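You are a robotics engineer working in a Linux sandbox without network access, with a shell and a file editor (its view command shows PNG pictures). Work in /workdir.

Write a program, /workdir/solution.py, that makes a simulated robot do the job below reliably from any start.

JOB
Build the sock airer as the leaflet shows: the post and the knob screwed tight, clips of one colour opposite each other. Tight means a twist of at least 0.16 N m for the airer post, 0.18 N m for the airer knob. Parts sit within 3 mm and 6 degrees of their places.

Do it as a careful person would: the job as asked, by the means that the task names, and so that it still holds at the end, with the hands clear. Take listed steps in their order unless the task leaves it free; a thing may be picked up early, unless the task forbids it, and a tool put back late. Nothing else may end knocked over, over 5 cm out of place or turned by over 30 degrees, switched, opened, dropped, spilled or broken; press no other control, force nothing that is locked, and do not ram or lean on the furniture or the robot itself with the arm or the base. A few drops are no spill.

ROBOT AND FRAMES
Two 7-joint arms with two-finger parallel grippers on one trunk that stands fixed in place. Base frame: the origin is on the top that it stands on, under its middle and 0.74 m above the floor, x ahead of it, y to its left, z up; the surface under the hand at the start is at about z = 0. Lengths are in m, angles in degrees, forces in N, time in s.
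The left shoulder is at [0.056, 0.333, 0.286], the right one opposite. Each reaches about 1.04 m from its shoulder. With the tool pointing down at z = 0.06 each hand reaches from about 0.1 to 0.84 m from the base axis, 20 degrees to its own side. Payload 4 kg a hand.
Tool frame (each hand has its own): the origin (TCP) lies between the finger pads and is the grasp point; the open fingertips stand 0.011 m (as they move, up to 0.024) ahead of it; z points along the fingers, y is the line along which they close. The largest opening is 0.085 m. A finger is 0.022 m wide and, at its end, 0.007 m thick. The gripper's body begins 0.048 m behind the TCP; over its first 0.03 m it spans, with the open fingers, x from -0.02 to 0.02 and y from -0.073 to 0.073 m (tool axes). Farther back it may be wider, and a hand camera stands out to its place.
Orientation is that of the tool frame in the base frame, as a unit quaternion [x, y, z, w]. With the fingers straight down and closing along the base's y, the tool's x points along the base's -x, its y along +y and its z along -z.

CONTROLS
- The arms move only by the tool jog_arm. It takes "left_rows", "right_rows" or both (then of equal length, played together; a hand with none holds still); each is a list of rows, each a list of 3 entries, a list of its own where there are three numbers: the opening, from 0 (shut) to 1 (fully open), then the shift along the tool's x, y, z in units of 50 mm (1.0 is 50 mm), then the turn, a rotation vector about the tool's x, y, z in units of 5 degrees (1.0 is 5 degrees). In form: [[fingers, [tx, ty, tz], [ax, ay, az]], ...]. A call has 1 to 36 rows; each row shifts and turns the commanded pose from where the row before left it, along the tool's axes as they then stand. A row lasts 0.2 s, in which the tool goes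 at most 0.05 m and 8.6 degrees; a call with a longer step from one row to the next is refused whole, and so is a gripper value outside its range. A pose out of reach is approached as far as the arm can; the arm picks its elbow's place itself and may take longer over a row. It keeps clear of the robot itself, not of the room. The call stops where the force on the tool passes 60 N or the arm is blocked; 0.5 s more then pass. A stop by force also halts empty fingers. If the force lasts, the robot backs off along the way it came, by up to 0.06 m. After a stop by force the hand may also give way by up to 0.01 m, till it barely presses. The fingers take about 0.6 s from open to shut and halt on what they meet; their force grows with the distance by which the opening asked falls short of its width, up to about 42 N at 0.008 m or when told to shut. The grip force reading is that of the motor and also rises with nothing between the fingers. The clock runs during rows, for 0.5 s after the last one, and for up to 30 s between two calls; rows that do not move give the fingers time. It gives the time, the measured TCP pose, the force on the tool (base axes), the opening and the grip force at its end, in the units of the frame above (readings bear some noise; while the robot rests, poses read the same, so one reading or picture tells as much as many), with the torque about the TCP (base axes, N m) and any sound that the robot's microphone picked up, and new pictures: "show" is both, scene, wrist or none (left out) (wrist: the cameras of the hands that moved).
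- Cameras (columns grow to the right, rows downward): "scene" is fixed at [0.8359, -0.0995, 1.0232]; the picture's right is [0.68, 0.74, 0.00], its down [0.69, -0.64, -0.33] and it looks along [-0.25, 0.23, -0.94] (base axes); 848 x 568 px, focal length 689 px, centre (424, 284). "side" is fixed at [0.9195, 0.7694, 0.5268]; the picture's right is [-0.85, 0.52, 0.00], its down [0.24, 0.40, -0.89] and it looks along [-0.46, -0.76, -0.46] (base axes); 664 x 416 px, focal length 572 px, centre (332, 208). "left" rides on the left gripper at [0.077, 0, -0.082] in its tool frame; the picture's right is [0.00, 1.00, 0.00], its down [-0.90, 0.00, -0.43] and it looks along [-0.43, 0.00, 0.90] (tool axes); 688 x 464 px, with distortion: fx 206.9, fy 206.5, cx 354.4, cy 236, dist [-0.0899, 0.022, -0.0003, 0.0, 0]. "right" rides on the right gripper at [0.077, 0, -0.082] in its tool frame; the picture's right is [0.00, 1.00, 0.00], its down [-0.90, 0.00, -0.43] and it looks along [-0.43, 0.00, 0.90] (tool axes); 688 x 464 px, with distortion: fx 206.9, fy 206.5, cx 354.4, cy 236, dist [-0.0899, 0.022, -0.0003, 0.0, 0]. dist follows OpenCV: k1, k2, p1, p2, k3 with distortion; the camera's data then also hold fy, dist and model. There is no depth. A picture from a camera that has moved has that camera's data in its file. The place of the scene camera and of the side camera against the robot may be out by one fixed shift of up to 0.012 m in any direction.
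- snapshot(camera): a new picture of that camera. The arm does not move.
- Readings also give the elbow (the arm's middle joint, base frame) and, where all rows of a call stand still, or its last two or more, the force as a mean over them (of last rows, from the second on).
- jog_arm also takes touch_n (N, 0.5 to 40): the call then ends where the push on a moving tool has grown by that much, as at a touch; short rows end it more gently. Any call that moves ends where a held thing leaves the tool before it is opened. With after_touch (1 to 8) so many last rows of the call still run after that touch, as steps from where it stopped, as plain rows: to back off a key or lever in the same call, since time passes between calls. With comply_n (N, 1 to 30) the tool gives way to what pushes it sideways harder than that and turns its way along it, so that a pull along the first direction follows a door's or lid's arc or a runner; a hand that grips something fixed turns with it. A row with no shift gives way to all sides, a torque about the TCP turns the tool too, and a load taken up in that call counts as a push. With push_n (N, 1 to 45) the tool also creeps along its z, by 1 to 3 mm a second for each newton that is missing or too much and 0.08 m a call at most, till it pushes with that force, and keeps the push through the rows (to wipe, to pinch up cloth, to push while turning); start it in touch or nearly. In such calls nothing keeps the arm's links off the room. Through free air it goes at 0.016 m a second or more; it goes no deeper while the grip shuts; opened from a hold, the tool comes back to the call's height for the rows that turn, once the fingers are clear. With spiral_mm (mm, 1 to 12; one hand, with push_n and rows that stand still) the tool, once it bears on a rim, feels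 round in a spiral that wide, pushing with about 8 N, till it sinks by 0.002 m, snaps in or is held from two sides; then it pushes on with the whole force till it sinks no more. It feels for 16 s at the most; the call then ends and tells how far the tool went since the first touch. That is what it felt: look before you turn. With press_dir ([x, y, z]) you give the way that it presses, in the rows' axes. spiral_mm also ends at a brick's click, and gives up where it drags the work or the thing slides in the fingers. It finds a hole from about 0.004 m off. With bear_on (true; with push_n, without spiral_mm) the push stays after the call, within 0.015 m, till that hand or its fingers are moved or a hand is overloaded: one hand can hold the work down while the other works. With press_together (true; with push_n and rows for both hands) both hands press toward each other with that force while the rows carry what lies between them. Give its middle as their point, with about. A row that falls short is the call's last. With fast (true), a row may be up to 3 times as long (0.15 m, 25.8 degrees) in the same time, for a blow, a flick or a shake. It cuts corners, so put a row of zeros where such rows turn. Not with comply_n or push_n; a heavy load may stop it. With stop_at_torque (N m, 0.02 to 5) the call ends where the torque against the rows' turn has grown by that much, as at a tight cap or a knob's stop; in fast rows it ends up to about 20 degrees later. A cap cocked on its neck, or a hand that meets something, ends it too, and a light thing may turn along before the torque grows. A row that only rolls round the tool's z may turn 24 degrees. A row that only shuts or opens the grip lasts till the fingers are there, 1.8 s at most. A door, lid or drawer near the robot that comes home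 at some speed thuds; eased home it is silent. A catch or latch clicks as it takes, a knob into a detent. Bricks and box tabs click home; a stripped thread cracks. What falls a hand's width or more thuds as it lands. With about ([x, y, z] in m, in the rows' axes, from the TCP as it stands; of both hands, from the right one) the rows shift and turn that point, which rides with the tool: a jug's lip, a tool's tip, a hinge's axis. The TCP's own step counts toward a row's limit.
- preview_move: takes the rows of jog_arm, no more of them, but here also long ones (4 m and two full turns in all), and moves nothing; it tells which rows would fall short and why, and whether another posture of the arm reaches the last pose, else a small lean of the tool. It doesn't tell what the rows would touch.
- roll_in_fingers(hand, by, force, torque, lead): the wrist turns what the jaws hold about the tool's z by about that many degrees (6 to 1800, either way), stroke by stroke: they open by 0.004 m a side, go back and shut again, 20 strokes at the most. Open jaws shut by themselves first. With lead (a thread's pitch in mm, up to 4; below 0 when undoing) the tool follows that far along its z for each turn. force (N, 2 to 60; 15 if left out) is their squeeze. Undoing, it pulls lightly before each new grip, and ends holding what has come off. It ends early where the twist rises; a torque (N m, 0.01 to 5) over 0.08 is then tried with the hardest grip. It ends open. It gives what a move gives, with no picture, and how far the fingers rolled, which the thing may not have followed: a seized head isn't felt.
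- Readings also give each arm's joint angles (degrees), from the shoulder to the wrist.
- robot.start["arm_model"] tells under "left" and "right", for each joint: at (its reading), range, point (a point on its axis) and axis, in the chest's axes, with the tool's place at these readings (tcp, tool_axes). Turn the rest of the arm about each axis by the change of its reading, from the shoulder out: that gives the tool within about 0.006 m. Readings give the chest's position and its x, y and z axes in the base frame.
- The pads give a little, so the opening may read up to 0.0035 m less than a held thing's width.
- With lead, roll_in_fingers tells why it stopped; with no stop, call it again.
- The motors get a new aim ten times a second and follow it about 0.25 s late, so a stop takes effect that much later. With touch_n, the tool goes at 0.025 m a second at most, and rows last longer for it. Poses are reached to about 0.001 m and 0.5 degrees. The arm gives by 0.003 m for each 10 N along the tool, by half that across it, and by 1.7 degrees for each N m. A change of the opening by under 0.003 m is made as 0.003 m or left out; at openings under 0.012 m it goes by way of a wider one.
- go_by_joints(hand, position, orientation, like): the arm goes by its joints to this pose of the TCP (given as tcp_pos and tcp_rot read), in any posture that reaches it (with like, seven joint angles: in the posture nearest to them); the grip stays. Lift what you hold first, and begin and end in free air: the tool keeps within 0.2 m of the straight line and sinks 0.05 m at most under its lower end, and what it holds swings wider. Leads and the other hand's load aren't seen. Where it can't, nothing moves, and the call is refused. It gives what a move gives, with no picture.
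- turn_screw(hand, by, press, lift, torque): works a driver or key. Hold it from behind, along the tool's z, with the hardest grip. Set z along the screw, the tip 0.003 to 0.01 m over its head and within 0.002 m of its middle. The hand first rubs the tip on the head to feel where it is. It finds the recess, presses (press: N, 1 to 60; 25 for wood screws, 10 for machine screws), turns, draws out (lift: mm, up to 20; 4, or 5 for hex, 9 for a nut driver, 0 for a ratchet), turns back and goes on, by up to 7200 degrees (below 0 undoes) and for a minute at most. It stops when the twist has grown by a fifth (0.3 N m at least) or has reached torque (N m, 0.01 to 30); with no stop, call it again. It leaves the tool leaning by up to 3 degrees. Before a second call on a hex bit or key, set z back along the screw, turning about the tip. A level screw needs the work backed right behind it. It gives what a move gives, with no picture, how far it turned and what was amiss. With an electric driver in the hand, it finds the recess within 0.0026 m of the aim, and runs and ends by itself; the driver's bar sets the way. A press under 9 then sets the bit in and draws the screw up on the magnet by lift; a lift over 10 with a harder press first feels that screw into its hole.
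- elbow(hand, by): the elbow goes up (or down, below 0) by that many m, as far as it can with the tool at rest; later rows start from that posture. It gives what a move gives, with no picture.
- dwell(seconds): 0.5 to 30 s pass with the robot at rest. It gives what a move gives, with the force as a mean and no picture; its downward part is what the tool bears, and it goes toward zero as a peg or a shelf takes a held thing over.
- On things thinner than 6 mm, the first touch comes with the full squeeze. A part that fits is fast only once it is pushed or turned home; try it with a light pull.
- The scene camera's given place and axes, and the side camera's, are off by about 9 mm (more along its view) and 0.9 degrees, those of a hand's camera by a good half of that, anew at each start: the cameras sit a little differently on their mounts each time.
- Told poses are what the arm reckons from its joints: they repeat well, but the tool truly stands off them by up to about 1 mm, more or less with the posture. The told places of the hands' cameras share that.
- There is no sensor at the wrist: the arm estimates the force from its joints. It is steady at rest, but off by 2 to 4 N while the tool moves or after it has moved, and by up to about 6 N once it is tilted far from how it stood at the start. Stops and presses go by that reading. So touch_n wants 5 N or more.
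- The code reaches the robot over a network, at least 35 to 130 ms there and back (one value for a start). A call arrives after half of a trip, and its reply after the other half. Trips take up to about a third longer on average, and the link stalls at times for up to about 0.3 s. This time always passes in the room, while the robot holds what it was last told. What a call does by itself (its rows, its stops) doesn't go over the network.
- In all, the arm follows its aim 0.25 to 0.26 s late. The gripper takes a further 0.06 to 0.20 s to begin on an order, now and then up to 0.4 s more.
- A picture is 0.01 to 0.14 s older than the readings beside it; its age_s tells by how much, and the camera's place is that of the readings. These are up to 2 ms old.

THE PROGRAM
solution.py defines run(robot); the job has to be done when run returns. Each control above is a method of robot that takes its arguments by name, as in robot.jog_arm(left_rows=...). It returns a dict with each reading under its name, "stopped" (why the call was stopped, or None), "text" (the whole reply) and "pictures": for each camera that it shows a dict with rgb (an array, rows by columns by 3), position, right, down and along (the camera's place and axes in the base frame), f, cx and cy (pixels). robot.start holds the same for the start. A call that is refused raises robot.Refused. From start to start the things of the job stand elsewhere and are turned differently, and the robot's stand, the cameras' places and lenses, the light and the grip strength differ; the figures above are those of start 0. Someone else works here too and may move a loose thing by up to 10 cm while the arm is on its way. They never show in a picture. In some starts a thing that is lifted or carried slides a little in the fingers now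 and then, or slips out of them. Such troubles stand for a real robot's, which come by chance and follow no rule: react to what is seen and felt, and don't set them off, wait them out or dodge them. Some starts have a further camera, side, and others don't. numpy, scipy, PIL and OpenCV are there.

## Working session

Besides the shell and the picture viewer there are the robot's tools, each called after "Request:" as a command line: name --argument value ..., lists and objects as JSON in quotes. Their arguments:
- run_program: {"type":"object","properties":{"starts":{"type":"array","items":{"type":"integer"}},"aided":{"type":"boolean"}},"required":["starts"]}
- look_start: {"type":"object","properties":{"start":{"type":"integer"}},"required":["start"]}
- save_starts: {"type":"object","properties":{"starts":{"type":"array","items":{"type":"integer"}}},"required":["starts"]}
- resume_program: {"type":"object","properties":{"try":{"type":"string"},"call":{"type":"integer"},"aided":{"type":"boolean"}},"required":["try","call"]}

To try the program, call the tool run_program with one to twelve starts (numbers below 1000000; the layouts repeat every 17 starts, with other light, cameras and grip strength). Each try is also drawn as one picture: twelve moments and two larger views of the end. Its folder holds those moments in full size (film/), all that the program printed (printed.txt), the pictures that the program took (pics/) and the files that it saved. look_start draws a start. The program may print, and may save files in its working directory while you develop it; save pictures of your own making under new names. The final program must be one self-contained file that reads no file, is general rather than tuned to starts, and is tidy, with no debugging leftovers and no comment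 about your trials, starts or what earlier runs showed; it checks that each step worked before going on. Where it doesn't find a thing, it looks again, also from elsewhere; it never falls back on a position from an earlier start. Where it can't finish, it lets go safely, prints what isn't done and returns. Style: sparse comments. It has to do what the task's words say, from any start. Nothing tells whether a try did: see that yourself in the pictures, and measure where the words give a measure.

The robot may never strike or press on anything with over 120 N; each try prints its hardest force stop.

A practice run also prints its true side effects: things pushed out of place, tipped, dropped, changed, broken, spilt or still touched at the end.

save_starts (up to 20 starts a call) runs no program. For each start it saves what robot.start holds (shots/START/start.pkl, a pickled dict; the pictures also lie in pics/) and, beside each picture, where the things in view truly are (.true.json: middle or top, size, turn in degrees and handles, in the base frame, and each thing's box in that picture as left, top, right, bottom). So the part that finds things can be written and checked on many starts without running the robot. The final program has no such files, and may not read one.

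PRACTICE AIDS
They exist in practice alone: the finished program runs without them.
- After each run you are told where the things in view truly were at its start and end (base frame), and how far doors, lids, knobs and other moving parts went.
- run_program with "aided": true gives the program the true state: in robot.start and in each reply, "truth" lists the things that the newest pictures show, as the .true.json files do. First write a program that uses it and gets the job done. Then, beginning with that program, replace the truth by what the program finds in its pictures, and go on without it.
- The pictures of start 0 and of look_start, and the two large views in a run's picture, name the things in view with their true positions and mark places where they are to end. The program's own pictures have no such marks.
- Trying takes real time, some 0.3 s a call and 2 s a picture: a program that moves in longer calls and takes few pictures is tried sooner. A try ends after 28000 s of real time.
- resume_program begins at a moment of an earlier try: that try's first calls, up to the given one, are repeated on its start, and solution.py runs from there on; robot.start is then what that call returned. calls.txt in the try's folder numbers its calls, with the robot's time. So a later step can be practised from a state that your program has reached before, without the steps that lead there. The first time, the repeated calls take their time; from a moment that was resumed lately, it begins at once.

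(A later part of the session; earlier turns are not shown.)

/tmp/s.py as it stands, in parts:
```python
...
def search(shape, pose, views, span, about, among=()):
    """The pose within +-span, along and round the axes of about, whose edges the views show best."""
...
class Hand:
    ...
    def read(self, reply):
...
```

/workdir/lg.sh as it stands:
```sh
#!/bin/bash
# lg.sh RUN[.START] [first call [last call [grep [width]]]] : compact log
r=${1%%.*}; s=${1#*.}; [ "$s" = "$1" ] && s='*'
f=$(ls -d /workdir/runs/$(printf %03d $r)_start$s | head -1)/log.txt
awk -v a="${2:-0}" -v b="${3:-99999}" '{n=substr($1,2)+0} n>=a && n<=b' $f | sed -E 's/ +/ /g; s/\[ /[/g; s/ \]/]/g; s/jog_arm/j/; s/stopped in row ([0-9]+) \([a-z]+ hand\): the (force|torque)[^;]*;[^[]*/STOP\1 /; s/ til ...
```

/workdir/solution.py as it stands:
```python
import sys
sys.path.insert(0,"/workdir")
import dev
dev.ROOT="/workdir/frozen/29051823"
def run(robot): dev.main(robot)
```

```bash
cd /workdir; for s in 102 103 104 105 106 107 108 109 110 111 112 113; do echo -n "$s: "; awk '/STEP 14/{f=1} /STEP 15/{f=0} f' runs/037_start$s/log.txt | grep -E "push_n|r 2 .*w (4|5|3)\.|w 4[0-9]\." | sed -E 's/ +/ /g; s/^.*jog_arm r [0-9]+ (\{[^}]*\})? ?//; s/ q .*//; s/ Tz [-0-9.]+//' | grep -E "w [3-5]\.|w 4[56]" | sed -n '1p;3p;4p' | tr '\n' '|'; grep "NOTE skews" runs/037_start$s/log.txt | tail -2 | awk '{printf " %s",$NF}'; echo; done; ./lg.sh 37.105 457 474 . 200
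```

```text
102: [486.1 72.5 205.5] F [-3.3, -2.7, 0.5] w 3.80|[486. 72.2 205.2] F [-5.9, -6.4, 19.4] w 3.80|[486.7 72.7 212.4] F [-1.7, -1.2, -0.7] w 46.40| 15.50 15.35
103: [462.8 -40. 205.3] F [-2.7, 2.0, -1.6] w 3.80|[463.2 -40.1 205.2] F [-8.5, -2.5, 19.0] w 3.80|[461.4 -40. 204.9] F [-8.4, -4.4, 19.3] w 4.90| 6.66 5.62
104: [462.8 -15.2 204.7] F [0.3, 0.7, -1.2] w 4.00|[462.9 -14.9 204.7] F [-3.7, -3.5, 20.3] w 4.00|[462.3 -15.1 201.8] F [-6.1, -4.0, 20.8] w 5.50| 2.98 3.10
105: [472.2 -15.3 205. ] F [-2.7, -3.1, 0.0] w 4.10|[472.2 -15.3 204.9] F [-6.7, -6.8, 20.1] w 4.10|[469.4 -12.3 204.6] F [-8.9, -4.6, 19.4] w 4.80| 9.93 -9.43
106: [527.1 14.3 205.2] F [0.7, 0.0, -0.8] w 4.10|[527.1 14.5 205.1] F [-4.6, -4.7, 19.9] w 4.10|[528.7 15.4 204.7] F [-0.6, -2.8, 19.2] w 4.40| 11.43 11.79
107: [514.9 8.5 204.5] F [-3.0, -3.8, 1.5] w 4.00|[514.9 8.5 204.4] F [-6.7, -7.9, 19.4] w 4.00|[516.1 8.8 215. ] F [-0.3, -0.5, 0.1] w 46.40| 10.09 9.63
108: [484. -12.6 242.4] F [0.2, 1.8, -0.6] w 45.30|[507.3 58.4 204.8] F [-5.6, -5.2, 20.4] w 3.90|[507.3 58.4 204.8] F [-5.6, -5.3, 20.3] w 3.90| 6.94 6.82
109: [488. 12.5 205. ] F [-0.8, -0.5, 4.1] w 4.00|[488. 12.5 204.9] F [-4.1, -3.7, 19.5] w 4.00|[486.8 12.8 204.6] F [-5.0, -4.8, 19.7] w 5.90| 10.61 8.71
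110: [476.6 -3.5 206.3] F [-2.0, -0.7, 1.1] w 4.00|[476.5 -3.5 206.2] F [-6.5, -5.1, 20.6] w 4.00|[476.7 -3. 214.8] F [-0.7, 0.1, -1.2] w 46.00| 11.05 10.97
111: [494.6 -7.6 205.6] F [1.0, 0.7, -0.5] w 4.10|[494.7 -7.4 205.6] F [-3.7, -2.4, 20.0] w 4.10|[494.9 -7.3 205.2] F [-0.2, -0.3, 0.5] w 4.30| 7.00 6.67
112: [507.9 32.4 206. ] F [-3.7, -1.7, 1.5] w 4.00|[507.8 32.5 206. ] F [-8.8, -6.8, 20.8] w 4.00|[508.2 32.8 192.3] F [-2.7, -0.8, -0.1] w 46.00| 11.90 11.83
113: [508.2 -31.8 205.6] F [-0.3, 2.7, 0.6] w 4.00|[508.5 -31.9 205.6] F [-3.1, -0.6, 19.5] w 4.00|[507.4 -32.2 191.5] F [-2.0, 0.7, -1.6] w 46.00| 7.53 6.96
[457 t851 p91] fit HUB [91] 0.96 [470.58 -13.95 117.69] hd 9.93 d [0.49 -0.02 -0.31 0. 0. -0.27]
[457 t851 p91] fit ARM [91] 0.87 [488.3 -10.63 120.01] hd 9.90 d [0.02 0.21 0.01 0. 0. -0.04]
[457 t851 p91] fit ARM [91] 0.99 [467.61 3.98 120.22] hd 99.80 d [0.18 -0.16 0.22 0. 0. -0.14]
[457 t851 p91] fit ARM [91] 0.91 [452.74 -17.28 120.1] hd -170.11 d [0.15 0.2 0.1 0. 0. -0.04]
[457 t851 p91] fit ARM [91] 1.00 [473.48 -31.84 120.08] hd -80.19 d [0.12 -0.23 0.08 0. 0. -0.13]
[457 t851 p91] NOTE skews [-0.04 -0.14 -0.04 -0.13] [470.58 -13.95] 9.93
[457 t851 p91] STEP 14 tightening the knob
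[458 t856 p91] j r 17 [442.1 -86. 242.6] F [-0.2, -0.5, -1.5] Tz 0.02 w 44.40 q [26 23 -10 90 4 68 32] 
[460 t857 p92] fit HUB [92] 1.00 [470.73 -14.12 117.75] hd 9.92 d [0.11 -0.2 -0.25 0. 0. -0.01]
[461 t859 p92] j r 2 [442.2 -85.8 242.4] F [-0.2, -0.5, -1.5] Tz 0.03 w 20.40 q [26 24 -10 90 4 68 32] 
[462 t862 p92] j r 12 [472.4 -14.9 242.5] F [-1.0, -1.8, -2.0] Tz -0.14 w 20.40 q [21 34 -28 75 16 74 106] 
[463 t863 p92] j r 2 [472.2 -15.1 233.1] F [-0.9, -0.5, -0.2] Tz 0.16 w 20.40 q [21 35 -28 76 16 73 106] 
[464 t866 p92] j r 10 {'touch_n': 7} [472.5 -14.9 205.3] F [-1.6, -0.6, -0.5] Tz 0.16 w 20.40 q [21 36 -28 79 17 68 105] 
[465 t867 p92] j r 2 [472.2 -15.3 205.] F [-2.7, -3.1, 0.0] Tz -0.01 w 4.10 q [21 36 -28 79 17 69 105] 
[466 t869 p92] j r 6 {'push_n': 20, 'bear_on': True} [472.2 -15.3 204.9] F [-6.6, -6.7, 19.8] Tz -0.03 w 4.10 q [21 36 -28 80 17 68 105] 
[467 t870 p92] j r 4 {'push_n': 20, 'bear_on': True} [472.2 -15.3 204.9] F [-6.7, -6.8, 20.1] Tz -0.02 w 4.10 q [21 36 -28 80 17 68 105] 
[468 t879 p92] j r 28 {'stop_at_torque': 0.75, 'push_n': 20, 'bear_on': True} [469.4 -12.3 204.6] F [-8.9, -4.6, 19.4] Tz 0.46 w 4.80 q [27 34 -18 80 11 67 69] 
[469 t880 p92] j r 2 [472.7 -14.7 191.9] F [-1.0, 0.0, 0.2] Tz 0.02 w 46.10 q [27 35 -18 81 11 65 67] 
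[469 t880 p92] NOTE twist 42.05 0.46 0.02 False
[470 t882 p92] j r 4 [472.4 -15. 217.] F [-1.7, -0.1, -3.0] Tz -0.27 w 46.10 q [27 34 -18 79 11 69 68] 
[471 t883 p92] j r 2 [472.8 -15.1 252.1] F [-0.4, -0.4, -1.9] Tz 0.02 w 46.10 q [27 32 -18 74 10 75 69] 
[473 t884 p93] fit KNOB [93] 0.41 [470.07 -13. 155.12] tilt 0.43 hd 9.93 d [-0.45 1.22 -2.88 -0.42 -0.11 0.]
[473 t884 p93] STEP 15 finding the eyes
[474 t885 p93] j r 2 [472.9 -15.1 279.6] F [-0.1, -0.4, -2.1] Tz -0.09 w 46.10 q [27 31 -19 71 10 79 69] 
```

```bash
cd /workdir; cat > t_skew.py <<'E'
import glob,re,sys,numpy as np
for d in sorted(glob.glob('runs/03[2-9]_start*')+glob.glob('runs/0[4-9]*_start*')):
    try: log=open(d+'/log.txt').read()
    except: continue
    if len(sys.argv)>1 and d[5:8] not in sys.argv[1:]: continue
    m=re.search(r'STEP \d+ tightening the knob',log)
    if not m: continue
    P=r'NOTE skews \[(.*?)\] \[(.*?)\] (\S+)'
    a=re.findall(P,log[:m.start()]); b=re.findall(P,log[m.start():])
    if not a or not b: continue
    f=lambda s:np.array(s.split(),float)
    tw=re.findall(r'NOTE twist (\S+) (\S+) (\S+) (\S+)',log[m.start():])
    print(d[5:],'first',f(a[0][0]).round(1),'before',f(a[-1][0]).round(1),'change',(f(b[0][0])-f(a[-1][0])).round(1),'moved %.1f turned %.0f'%(np.linalg.norm(f(b[0][1])-f(a[-1][1])),float(b[0][2])-float(a[-1][2])),[(round(float(t[0])),round(float(t[1])-float(t[2]),2),t[3][0]) for t in tw])
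E
python3 t_skew.py
```

```text
034_start22 first [ 0.1  0.4  0.1 -0.1] before [ 0.1  0.4  0.1 -0.1] change [-0.3 -0.1 -0.2 -0.2] moved 0.7 turned -1 [(25, 0.02, 'T')]
034_start24 first [-0.1 -0.4  0.1  0.3] before [-0.1 -0.4  0.1  0.3] change [-0.  -0.4 -2.8 -1.1] moved 1.4 turned -6 [(45, 0.44, 'F')]
034_start26 first [ 1.2  1.4 -0.6 -2.8] before [ 1.3  1.5 -0.4 -2.6] change [-0.2 -0.1 -0.2 -0.2] moved 1.0 turned -12 [(45, 0.58, 'F')]
034_start31 first [-0.  -0.3  0.1 -0.1] before [-0.  -0.3  0.1 -0.1] change [-0.1  0.1  0.1  0.1] moved 1.9 turned -29 [(45, 0.39, 'F')]
034_start34 first [-0.  -0.3  0.5 -1.8] before [-0.2 -0.4  0.6 -1.8] change [ 0.  -0.2 -0.  -0.1] moved 1.1 turned -17 [(22, 0.3, 'T')]
034_start35 first [ 0.8  0.1 -5.8 -1.8] before [ 0.7  0.2 -1.4 -1.2] change [-2.2 -1.8 -3.9 -3.9] moved 2.9 turned -23 [(45, 0.19, 'F'), (37, 0.16, 'T')]
034_start37 first [-0.  -0.2 -0.  -0.2] before [-0.  -0.2 -0.  -0.2] change [-0.1 -0.1 -0.1 -0.1] moved 1.1 turned -15 [(43, 0.13, 'T')]
034_start38 first [ 0.3 -0.1 -0.1 -0.1] before [ 0.3 -0.1 -0.1 -0.1] change [-0.1 -0.2 -0.1 -0.1] moved 2.5 turned -18 [(45, 0.62, 'F')]
034_start41 first [ 0.2 -0.3  0.2 -0.2] before [ 0.2 -0.3  0.2 -0.2] change [-0.2 -0.2 -0.3 -0.3] moved 3.3 turned -23 [(45, 0.31, 'F')]
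034_start45 first [-1.8 -0.  -0.3 -0.3] before [-0.8 -0.1 -0.5 -0.6] change [ 0.4 -0.   0.1  0.1] moved 3.4 turned -25 [(45, 0.27, 'F')]
036_start22 first [-0.1 -0.2  0.1 -0.2] before [-0.2 -1.  -1.  -0.4] change [ 0.   0.  -0.2  0.1] moved 2.3 turned -3 [(42, 0.59, 'F')]
036_start23 first [-0.  -0.2 -0.2 -0.2] before [-3.2 -0.8 -0.1 -1.1] change [-0.2 -0.1 -0.1 -0.2] moved 1.3 turned -4 [(41, 0.65, 'T')]
036_start24 first [ 0.1 -0.1 -0.1 -0.1] before [-0.6  0.6 -0.1  0.3] change [-0.1 -0.3 -0.2 -0.2] moved 1.0 turned -1 [(42, 0.44, 'F')]
036_start26 first [-0.2 -0.1 -0.2 -0.2] before [ 0.9  0.5 -0.1  0.5] change [-0.5 -0.3 -0.4 -0.3] moved 1.0 turned -3 [(41, 0.26, 'F'), (43, 0.61, 'F')]
036_start28 first [-0.1 -0.2 -0.1 -0.1] before [-0.3 -0.   0.  -0.3] change [-0.1 -0.3 -0.3 -0.1] moved 2.3 turned -1 [(42, 0.39, 'F')]
036_start29 first [ 0.  -0.2  0.  -0.2] before [-1.4 -0.3 -1.2 -0.4] change [-0.1 -0.1 -0.3 -0.1] moved 1.4 turned -0 [(42, 0.38, 'F')]
036_start33 first [-0.6 -0.2  0.3 -0.2] before [-1.5 -1.8 -2.9 -3. ] change [-0.1  0.1  0.   0.1] moved 3.6 turned -8 [(42, 0.32, 'F')]
036_start34 first [-0.2 -0.3 -0.7 -0.4] before [0.  0.1 0.8 0.3] change [-0.  -0.1 -0.   0. ] moved 2.1 turned -0 [(42, 0.56, 'F')]
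036_start35 first [ 0.1 -0.1 -0.1 -0.3] before [-0.4 -0.5 -1.9 -0.9] change [-0.1 -0.2 -0.4 -0.3] moved 2.4 turned -5 [(28, 0.44, 'T')]
037_start102 first [ 0.1 -0.2 -0.1 -0.2] before [ 0.1 -0.2 -0.1 -0.2] change [ 0.  -0.  -0.1 -0. ] moved 1.0 turned -0 [(42, 0.43, 'F')]
037_start103 first [ 0.  -0.1 -0.1 -0.2] before [ 0.  -0.1 -0.1 -0.2] change [-0.1 -0.2 -0.1 -0.2] moved 1.5 turned -1 [(42, 0.63, 'F')]
037_start104 first [-1.  -0.3 -0.2 -0.5] before [-1.  -0.3 -0.2 -0.5] change [-0.1 -0.1 -0.2 -0. ] moved 1.6 turned 0 [(42, 0.44, 'F')]
037_start105 first [-0.  -0.1 -0.  -0.1] before [-0.  -0.1 -0.  -0.1] change [-2.2 -0.7 -0.4 -5.6] moved 5.6 turned -19 [(42, 0.44, 'F')]
037_start106 first [ 3.5 -0.2 -4.5  3.2] before [-0.2 -0.2  1.6  1.2] change [-0.2 -0.2 -0.2 -0.7] moved 1.8 turned 0 [(42, 0.42, 'F')]
037_start107 first [ 0.1 -0.4 -0.  -2.1] before [ 0.1 -0.4 -0.  -2.1] change [ 0.   0.4 -0.5 -0.3] moved 1.1 turned -0 [(42, 0.52, 'F')]
037_start108 first [-0.  -0.2  0.   0. ] before [-0.  -0.2  0.   0. ] change [-0.3 -0.1 -0.3 -0.3] moved 0.8 turned -0 [(42, 0.45, 'F')]
037_start109 first [-0.9 -0.7 -1.9 -2. ] before [-0.9 -0.7 -1.9 -2. ] change [-0.1 -0.1  0.1 -0.1] moved 1.9 turned -2 [(42, 0.79, 'F')]
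037_start110 first [ 0.4 -0.7 -0.3 -0.1] before [ 0.4 -0.7 -0.3 -0.1] change [-0.1 -0.2 -0.1 -0.1] moved 1.2 turned -0 [(42, 0.58, 'F')]
037_start111 first [-0.2 -0.3 -0.1 -0.4] before [-0.2 -0.3 -0.1 -0.4] change [0.  0.1 0.  0. ] moved 0.8 turned -0 [(32, 0.43, 'T')]
037_start112 first [-0.8 -0.3 -0.8 -1.8] before [-0.8 -0.3 -0.8 -1.8] change [-0.1 -0.2 -0.1 -0.1] moved 1.2 turned -0 [(42, 0.55, 'F')]
037_start113 first [-0.1 -0.3 -0.1 -0.2] before [-0.1 -0.3 -0.1 -0.2] change [0.2 0.2 0.3 0.3] moved 1.6 turned -1 [(42, 0.56, 'F')]
```

```bash
cd /workdir; ls; wc -l src/*.py; cat build.py; cat stub.sh
```

```text
__pycache__
build.py
cal0.py
cal1.py
cols.pkl
dev.py
devlib.py
dv.py
ed.py
fix0_left.npy
fix0_right.npy
frozen
index.pkl
kin.py
lay.py
lg.sh
m0_right.npy
mont.py
pics
runs
shots
sim1.py
solution.py
src
src_v1
src_v2
src_v3
src_v4
src_v5
start0
stat1.py
stub.sh
sv.py
t_22.py
t_bal.py
t_c3.py
t_cal.py
t_cal2.py
t_cal3.py
t_cal4.py
t_cal5.py
t_cal6.py
t_cap.py
t_cols.py
t_cols2.py
t_foot.py
t_index.py
t_knob.py
t_knob2.py
t_knob3.py
t_knob4.py
t_lay.py
t_load.py
t_load2.py
t_mount.py
t_mount2.py
t_posterr.py
t_share.py
t_sits.py
t_skew.py
t_spot.py
t_thread.py
t_tint.py
tru.py
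verdict.py
view
vis0.py
yaws.py
  389 src/a_core.py
   36 src/b_parts.py
  213 src/c_hand.py
  136 src/d_find.py
  528 src/e_job.py
 1302 total
# joins src/*.py into one self-contained file
import glob,re,sys
s=''.join(open(f).read() for f in sorted(glob.glob('/workdir/src/[a-z]_*.py')))
s=re.sub(r'(?m)^ *note\(.*\)\n','',s)
s=s.replace("except Trouble as trouble:\n                if attempt","except Trouble:\n                if attempt")
open(sys.argv[1] if len(sys.argv)>1 else '/workdir/solution.py','w').write(s)
#!/bin/bash
# freezes src for a dev run and writes the stub
d=/workdir/frozen/$(date +%d%H%M%S); mkdir -p $d; cp /workdir/src/*.py $d
cat > /workdir/solution.py <<E2
import sys
sys.path.insert(0,"/workdir")
import dev
dev.ROOT="$d"
def run(robot): dev.main(robot${1:+, $1})
E2
```

```bash
cd /workdir; cat src/a_core.py src/b_parts.py
```

```text
"""Builds the sock airer. Lengths are in mm, angles in degrees, poses are 4x4 matrices."""
import itertools
from contextlib import suppress
from functools import partial

import cv2
import numpy as np
from scipy.spatial.transform import Rotation

inv = np.linalg.inv
norm = np.linalg.norm


class Trouble(Exception):
    """A step did not work out."""


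# ---------------------------------------------------------------- geometry

def frame(at, axes=np.eye(3)):
    pose = np.eye(4)
    pose[:3, :3], pose[:3, 3] = axes, at
    return pose


def shift(x=0.0, y=0.0, z=0.0):
    return frame((x, y, z))


def twist(six):
    return frame(six[:3], Rotation.from_rotvec(np.radians(six[3:])).as_matrix())


def untwist(pose):
    return np.r_[pose[:3, 3], np.degrees(Rotation.from_matrix(pose[:3, :3]).as_rotvec())]


def yaw(angle):
    return twist([0, 0, 0, 0, 0, angle])


def pitch(angle):
    return twist([0, 0, 0, 0, angle, 0])


def place(xy, z, heading=0.0):
    return frame((xy[0], xy[1], z)) @ yaw(heading)


def carry(pose, points):
    return np.asarray(points) @ pose[:3, :3].T + pose[:3, 3]


def bearing(vector):
    return np.degrees(np.arctan2(vector[1], vector[0]))


def wrap(angle, period=360):
    return (angle + period / 2) % period - period / 2


def tilt(pose):
    return np.degrees(np.arccos(np.clip(pose[2, 2], -1, 1)))


def pointing(at, heading, lean=0.0):
    """Tool pose with the fingers down; the camera trails the heading and a lean raises it."""
    return frame(at) @ yaw(heading) @ pitch(180 + lean)


# ---------------------------------------------------------------- shapes

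class Shape:
    """The edges and the bulk of a thing, in its own frame."""

    def __init__(self):
        self.fixed, self.lathes, self.boxes = [np.zeros((0, 6))], [], []

    def line(self, start, end, step=2.0):
        start, run = np.array(start, float), np.subtract(end, start)
        count = max(2, int(norm(run) / step))
        along = np.linspace(1.5, norm(run) - 1.5, count)[:, None] / norm(run)
        self.fixed.append(np.c_[start + along * run, np.tile(run / norm(run), (count, 1))])
        return self

    def loop(self, corners):
        for start, end in zip(corners, corners[1:] + corners[:1]):
            self.line(start, end)
        return self

    def square(self, x, y, z, half):
        return self.loop([(x + a * half, y + b * half, z) for a, b in ((1, 1), (-1, 1), (-1, -1), (1, -1))])

    @staticmethod
    def circle(radius, z, x=0.0):
        turn = np.linspace(0, 2 * np.pi, int(np.clip(4 * radius, 20, 140)), endpoint=False)
        c, s = np.cos(turn), np.sin(turn)
        return np.c_[x + radius * c, radius * s, z + 0 * c, -s, c, 0 * c]

    def ring(self, radius, z, x=0.0):
        self.fixed.append(self.circle(radius, z, x))
        return self

    def join(self, other, pose):
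        """Takes over the fixed edges of another shape."""
        for rows in other.fixed:
            self.fixed.append(np.c_[carry(pose, rows[:, :3]), rows[:, 3:] @ pose[:3, :3].T])
        return self

    def lathe(self, *profile, x=0.0):
        """A round body, given as (radius, z) from the bottom up; its outline counts as edges."""
        self.lathes.append((np.array(profile, float), x))
        return self

    def box(self, low, high):
        self.boxes.append((np.array(low, float), np.array(high, float)))
        return self

    def crown(self, radius):
        """Points round the top of the round body."""
        return self.circle(radius, self.lathes[0][0][-1, 1])[:, :3]

    def outline(self, eye):
        for profile, x in self.lathes:
            off = eye[:2] - (x, 0)
            closed = np.r_[[(0, profile[0, 1])], profile, [(0, profile[-1, 1])]]
            steps = np.diff(closed, axis=0)
            for (radius, z), before, after in zip(profile, steps, steps[1:]):
                rim = self.circle(radius, z, x)
                outward = np.c_[rim[:, 4], -rim[:, 3]] @ off - radius
                facing = [dz * outward - dr * (eye[2] - z) > 0 for dr, dz in (before, after)]
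                yield rim[facing[0] != facing[1]]
                if after[1] > 3.5:
                    slope = after[0] / after[1]
                    rise = np.arange(1.5, after[1] - 1, 2.0)
                    r = radius + slope * rise
                    cosine = (r + slope * (eye[2] - z - rise)) / max(norm(off), 1e-6)
                    r, rise, cosine = (v[np.abs(cosine) < 0.98] for v in (r, rise, cosine))
                    for side in (-1, 1):
                        turn = np.arctan2(off[1], off[0]) + side * np.arccos(cosine)
                        c, s = np.cos(turn), np.sin(turn)
                        yield np.c_[x + r * c, r * s, z + rise, slope * c, slope * s, 1 + 0 * c]

    def edges(self, eye):
        """Points and directions of the edges, as far as the eye's place decides on them."""
        rows = np.concatenate(self.fixed + list(self.outline(eye)))
        return rows[:, :3], rows[:, 3:]

    def contains(self, points, skin=0.25):
        inside = np.zeros(points.shape[:-1], bool)
        for low, high in self.boxes:
            inside |= ((points > low + skin) & (points < high - skin)).all(-1)
        for profile, x in self.lathes:
            limit = np.minimum(*(np.interp(points[..., 2] + dz, profile[:, 1], profile[:, 0], 0, 0)
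                                 for dz in (-skin, skin)))
            inside |= np.hypot(points[..., 0] - x, points[..., 1]) < limit - skin
        return inside


def finger_reach(gap):
    """How far the fingertips stand ahead of the TCP."""
    return np.sqrt(57.15 ** 2 - (gap / 2 - 5.6) ** 2) - 32.8


def gripper_shape(gap):
    shape, tip, half = Shape(), finger_reach(gap), gap / 2
    for low, high in ((half - 0.5, half + 9), (-half - 9, -half + 0.5)):
        shape.box((-12, low, -60), (12, high, tip + 0.5))
    for low, high in ((half + 6, half + 17), (-half - 17, -half - 6)):
        shape.box((-10, low, -60), (10, high, tip - 15))
    for low, high in ((half + 1, half + 40), (-half - 40, -half - 1)):
        shape.box((-20, low, -60), (20, high, tip - 42))
    return shape.box((-22, -75, -130), (22, 75, -47))


# ---------------------------------------------------------------- seeing

TABLE_COLOUR = np.array([100, 120, 108], np.float32)
COLOURS = {  # hue, saturation and value, once the table is balanced to TABLE_COLOUR
    'teal': ((168, 0.33, 25), (196, 1, 999)),
    'yellow': ((46, 0.42, 80), (68, 1, 999)),
    'wood': ((28, 0.30, 70), (46, 0.70, 999)),
    'white': ((0, 0, 158), (360, 0.2, 999)),
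    'grey': ((172, 0.06, 35), (250, 0.45, 150)),
}
TINTS = {'orange': (1, 0, -1), 'blue': (-1, 0, 1)}  # what is left of the caps' colours even in glare
AREA = np.array([(300, -640), (720, 640)])
CELL = 1.5
JOINT_DOUBT = [0.05, 0.05, 0.05, 0.05, 0.2, 0.2, 0.05]


def camera_pose(picture):
    axes = np.array([picture['right'], picture['down'], picture['along']]).T
    return frame(1000 * np.array(picture['position']), Rotation.from_matrix(axes).as_matrix())


class View:
    """One picture of a hand camera."""

    def __init__(self, picture, hand):
        self.told, self.joints, self.tool_at = camera_pose(picture), hand.joints, hand.pose_at
        self.allow_for(hand.errors)
        self.depth_doubt = 0 if hand.errors.any() else 15
        self.tool = self.pose @ inv(hand.bracket @ twist(hand.errors[:6]))
        self.screens = [(gripper_shape(hand.gap), self.tool)]
        self.focal = np.array([picture['f'], picture.get('fy', picture['f'])])
        self.centre = np.array([picture['cx'], picture['cy']])
        self.lens = np.array(picture.get('dist', np.zeros(5)), float)
        self.rgb = picture['rgb'].astype(np.float32)
        top = cv2.blur(self.plan(0), (3, 3))[30:220:2, ::2]
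        lit = top[top.min(2) > 35]
        if len(lit) > 200:
            green = np.log(lit) @ (-1, 2, -1)
            self.rgb *= TABLE_COLOUR / np.median(lit[np.abs(green - np.sort(green)[int(0.85 * len(lit))]) < 0.07], axis=0)
        glare = np.clip((picture['rgb'].astype(np.float32) - 240) / 12, 0, 1)
        self.rgb += glare * (self.rgb.max(2, keepdims=True) - self.rgb)
        smooth = cv2.GaussianBlur(self.rgb, (0, 0), 0.6)
        self.dv, self.du = np.gradient(smooth, axis=(0, 1))
        uu, vv, uv = ((a * b).mean(2) for a, b in ((self.du, self.du), (self.dv, self.dv), (self.du, self.dv)))
        size = np.sqrt(uu + vv) + 1e-3
        self.grain = cv2.GaussianBlur(np.dstack([uu - vv, 2 * uv]) / (size * (size + 7))[..., None], (0, 0), 0.7)

    def allow_for(self, errors):
        """errors: how the camera is off on its mount (six numbers), then how the joints' readings are (seven)."""
        self.pose = self.tool_at(self.joints + errors[6:]) @ inv(self.tool_at(self.joints)) @ self.told @ twist(errors[:6])

    def pixels(self, points):
        seen = (np.asarray(points) - self.pose[:3, 3]) @ self.pose[:3, :3]
        flat = np.clip(seen[..., :2] / np.maximum(seen[..., 2:], 1.0), -9, 9)
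        x, y = flat[..., 0], flat[..., 1]
        k1, k2, p1, p2, k3 = self.lens
        r = x * x + y * y
        gain = 1 + r * (k1 + r * (k2 + r * k3))
        bent = [x * gain + 2 * p1 * x * y + p2 * (r + 2 * x * x), y * gain + p1 * (r + 2 * y * y) + 2 * p2 * x * y]
        return np.stack(bent, -1) * self.focal + self.centre

    def sample(self, image, pixels):
        pixels = np.clip(pixels, -9, 9999).astype(np.float32)
        return cv2.remap(image, pixels[..., 0], pixels[..., 1], cv2.INTER_CUBIC)

    def plan(self, z):
        """The work area at height z, as seen from above."""
        x, y = np.meshgrid(*(np.arange(low, high, CELL) for low, high in AREA.T), indexing='ij')
        return self.sample(self.rgb, self.pixels(np.dstack([x, y, z + 0 * x])))

    @staticmethod
    def coloured(rgb, colour):
        if colour in TINTS:
            return rgb @ TINTS[colour] > 26
        return cv2.inRange(cv2.cvtColor(np.maximum(rgb, 0), cv2.COLOR_RGB2HSV), *COLOURS[colour])

    def share(self, colour, points):
        """How many of these points show this colour, from 0 to 1."""
        return np.mean(self.coloured(self.sample(self.rgb, self.pixels(points)[None]), colour) > 0)

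    def blobs(self, colour, z, least, most):
        """Outlines of the patches of this colour and size (mm2) at height z, largest first."""
        mask = self.coloured(cv2.GaussianBlur(self.plan(z), (0, 0), 0.8), colour)
        mask = cv2.morphologyEx(mask, cv2.MORPH_OPEN, np.ones((2, 2), np.uint8))
        found = cv2.findContours(mask, cv2.RETR_EXTERNAL, cv2.CHAIN_APPROX_NONE)[0]
        found = [c for c in found if least < cv2.contourArea(c) * CELL ** 2 < most]
        found = [AREA[0] + CELL * c[:, 0, ::-1] for c in sorted(found, key=cv2.contourArea, reverse=True)]
        return [outline for outline in found if self.overlooks(outline.mean(0), z)]

    def overlooks(self, xy, z):
        return norm(xy - self.pose[:2, 3]) < 1.1 * (self.pose[2, 3] - z)

    def visible(self, points, things):
        eye = self.pose[:3, 3]
        ray = eye - points
        length = norm(ray, axis=1)[:, None]
        way = np.minimum(np.r_[0.7, 1.4, 2.2, 3:20:1.3, 20:300:3.0] / length, 1)
        path = points[:, None] + way[..., None] * ray[:, None]
        pixels = self.pixels(points)
        clear = ((pixels > 6) & (pixels < np.array(self.rgb.shape[1::-1]) - 7)).all(1)
        for shape, pose in self.screens + things:
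            clear &= ~shape.contains(carry(inv(pose), path)).any(1)
        return clear

    def edges(self, shape, pose, among):
        """The visible edge points of a shape and their normals in the picture."""
        points, along = shape.edges(carry(inv(pose), self.pose[:3, 3]))
        points, along = carry(pose, points), along @ pose[:3, :3].T
        keep = self.visible(points, [(shape, pose), *among])
        points, along = points[keep], along[keep]
        normal = (self.pixels(points + 0.1 * along) - self.pixels(points))[:, ::-1] * (1, -1)
        return points, normal / (norm(normal, axis=1)[:, None] + 1e-9)

    def trace(self, points, normal, reach):
        """Where the picture's edges lie near these points, their weight, and their bright side."""
        offsets = np.arange(-reach - 1.5, reach + 1.6, 0.25)
        base = self.pixels(points)
        slope = 0
        for aside in (-0.8, 0, 0.8):
            line = (base + aside * normal[:, ::-1] * (1, -1))[:, None] + offsets[:, None] * normal[:, None]
            slope += (self.sample(self.du, line) * normal[:, :1, None]
                      + self.sample(self.dv, line) * normal[:, 1:, None]) / 3
        size = np.sqrt((slope ** 2).mean(2))
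        peaks = (size >= np.roll(size, 1, 1)) & (size >= np.roll(size, -1, 1)) & (np.abs(offsets) <= reach)
        merit = size * peaks * np.exp(-(offsets / reach) ** 2)
        best, rows = merit.argmax(1), np.arange(len(points))
        height = size[rows, best] * (merit.max(1) > 0)
        crest = np.maximum(size - 0.7 * height[:, None], 0) * (np.abs(offsets - offsets[best, None]) < 1.3) + 1e-9
        found = base + ((crest @ offsets) / crest.sum(1))[:, None] * normal
        return found, np.where(height > 2, height / (height + 6), 0), np.sign(slope[rows, best].sum(1))


def oblong(outline):
    """Middle, heading of the long side, length and width of the box round an outline."""
    middle, sides, angle = cv2.minAreaRect(outline.astype(np.float32))
    return np.array(middle), angle + 90 * (sides[0] < sides[1]), max(sides), min(sides)


def search(shape, pose, views, span, about, among=()):
    """The pose within +-span, along and round the axes of about, whose edges the views show best."""
    seen = []
    for view in views:
        points, normal = view.edges(shape, pose, among)
        every = 1 + len(points) // 130
        points, (u, v) = points[::every], normal[::every].T
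        if len(points):
            seen.append((view, carry(inv(about), points), np.c_[u * u - v * v, 2 * u * v]))
    if not seen or not np.any(span):
        return pose
    sweep = np.zeros(6)
    for (view, local, _), axis in itertools.product(seen, np.flatnonzero(span)):
        moved = view.pixels(carry(about @ twist(np.eye(6)[axis]), local)) - view.pixels(carry(about, local))
        sweep[axis] = max(sweep[axis], np.median(norm(moved, axis=1)) * span[axis])
    stride = 1.4
    while np.prod(2 * np.ceil(sweep / stride) + 1) > 20000:
        stride *= 1.1
    counts = np.ceil(sweep / stride).astype(int)
    grid = np.array(list(itertools.product(*(np.linspace(-s, s, 2 * n + 1) for s, n in zip(span, counts)))))
    turns = Rotation.from_rotvec(np.radians(grid[:, 3:])).as_matrix()
    score = -0.02 * ((grid / np.maximum(span, 1e-9)) ** 2).sum(1)
    for view, local, weights in seen:
        for start in range(0, len(grid), 2000):
            part = slice(start, start + 2000)
            moved = local @ turns[part].transpose(0, 2, 1) + grid[part, None, :3]
            grain = view.sample(view.grain, view.pixels(carry(about, moved)))
            score[part] += (grain * weights).sum((1, 2)) / sum(len(s[1]) for s in seen)
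    return about @ twist(grid[score.argmax()]) @ inv(about) @ pose


def fit(shape, pose, views, sigma, span=np.zeros(6), about=None, among=(), errors=None):
    """Fits a shape's edges to the views; gives its pose and the share of the edges that are there.

    sigma is how far the pose may be off along and round the axes of about (the shape's own if left out).
    The errors of the camera and the arm, if given, are fitted as well, in place.
    """
    about = pose if about is None else about
    sigma, origin = np.array(sigma, float), inv(about) @ pose
    free = np.flatnonzero(sigma)
    six = untwist(inv(about) @ search(shape, pose, views, np.array(span, float), about, among) @ inv(origin))
    state = np.r_[six[free], 0, [] if errors is None else errors]
    spread = np.r_[sigma[free], 0.3, [] if errors is None else [6] * 3 + [0.6] * 3 + JOINT_DOUBT]

    def unpack(state):
        six[free] = state[:len(free)]
        if errors is not None:
            errors[:] = state[-len(errors):]
            for view in views:
                view.allow_for(errors)
        return about @ twist(six) @ origin

    def misses(state):
        pose = unpack(state)
        return np.concatenate([((view.pixels(carry(pose, local)) - found) * normal).sum(1) - state[len(free)] * side
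                               for view, local, normal, found, side in traced])

    for reach in (3.5, 2.5, 1.5, 1.25):
        pose, traced, weights = unpack(state), [], []
        for view in views:
            points, normal = view.edges(shape, pose, among)
            if len(points):
                found, weight, side = view.trace(points, normal, reach)
                traced.append((view, carry(inv(pose), points), normal, found, side))
                weights.append(weight)
        if sum(map(len, weights)) < 12:
            return pose, 0.0
        weights, miss = np.concatenate(weights), misses(state)
        slopes = np.array([(misses(state + 0.01 * unit) - miss) / 0.01 for unit in np.eye(len(state))])
        step = np.zeros(len(state))
        for _ in range(8):
            trust = 500 * len(traced) / len(miss) * weights ** 2 / (1 + (4 * (miss + step @ slopes) / reach) ** 2) ** 1.5
            step = -np.linalg.solve((slopes * trust) @ slopes.T + np.diag(spread ** -2),
                                    slopes @ (trust * miss) + state / spread ** 2)
        state = state + step
    return unpack(state), float(np.mean((weights > 0) & (np.abs(misses(state)) < 0.7)))


# ---------------------------------------------------------------- the parts, z up from their bottom

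FLOOR, RACK = 4, 74
BOSS, STUD_TOP, COLLAR, HUB_TOP, ARM_TOP, DISC_TOP, POST_TOP, KNOB_TOP = 28, 42, 118, 138, 148, 158, 172, 197
SOCKET, EYE = 18, 85

FOOT_PROFILE = [(62, 0), (64, 2), (64, 11.5), (61, 14.5), (14, 16.5), (14, BOSS)]
POST_PROFILE = [(10.5, 0), (11, 0.5), (11, 68.2), (14.8, 68.2), (14.8, 88.5), (13.5, 90), (6, 90), (6, 126.7),
                (4.7, 128), (3.7, 128), (3.7, 144)]
CAP_PROFILE = [(12.9, 66), (13, 75.5), (11, 78)]

FOOT = Shape().lathe(*FOOT_PROFILE, (4.7, BOSS), (4.7, STUD_TOP)).ring(14, BOSS)
POST = Shape().lathe(*POST_PROFILE).ring(11, 18)
HUB = Shape().box((-28, -28, 0), (28, 28, 20)).square(0, 0, 20, 28).square(0, 0, 20, 6.3)
ARM = Shape().box((-6, -6.5, 18), (74, 6.5, 28)).box((-5, -5, 0), (5, 5, 18)).lathe((14, 18), (14, 28), x=EYE)
ARM.ring(9.5, 28, EYE).line((-6, -6.5, 28), (-6, 6.5, 28))
DISC = Shape().lathe((26.8, 0), (26.8, 8.8), (26, 10)).ring(6.25, 10)
KNOB = Shape().lathe((14.5, 0), (15.1, 2.5), (14.9, 19), (13.1, 21)).ring(13.1, 21)
CAP = Shape().lathe(*CAP_PROFILE)
CLIP = Shape().lathe(*CAP_PROFILE).ring(11.3, 78.5).box((-2.5, -5, 0), (2.5, 5, 50))
for side in (-1, 1):
    HUB.square(SOCKET * side, 0, 20, 5.3).square(0, SOCKET * side, 20, 5.3)
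    ARM.line((-6, 6.5 * side, 28), (72, 6.5 * side, 28))
    CLIP.line((2.5 * side, -5, 0), (2.5 * side, 5, 0), 1.0)
    CLIP.line((2.5 * side, -5, 0), (6.2 * side, -5, 45), 4.0).line((2.5 * side, 5, 0), (6.2 * side, 5, 45), 4.0)
ARM_SEATS = [yaw(90 * number) @ shift(SOCKET, 0, ARM_TOP - 28) for number in range(4)]


def cross_of(arm_seats):
    """The lock disc and the arms under it, as one shape that stands on the table."""
    shape = Shape().lathe((26.8, ARM_TOP), (26.8, DISC_TOP - 1.2), (26, DISC_TOP))
    for seat in arm_seats:
        shape.join(ARM, seat)
    return shape
```

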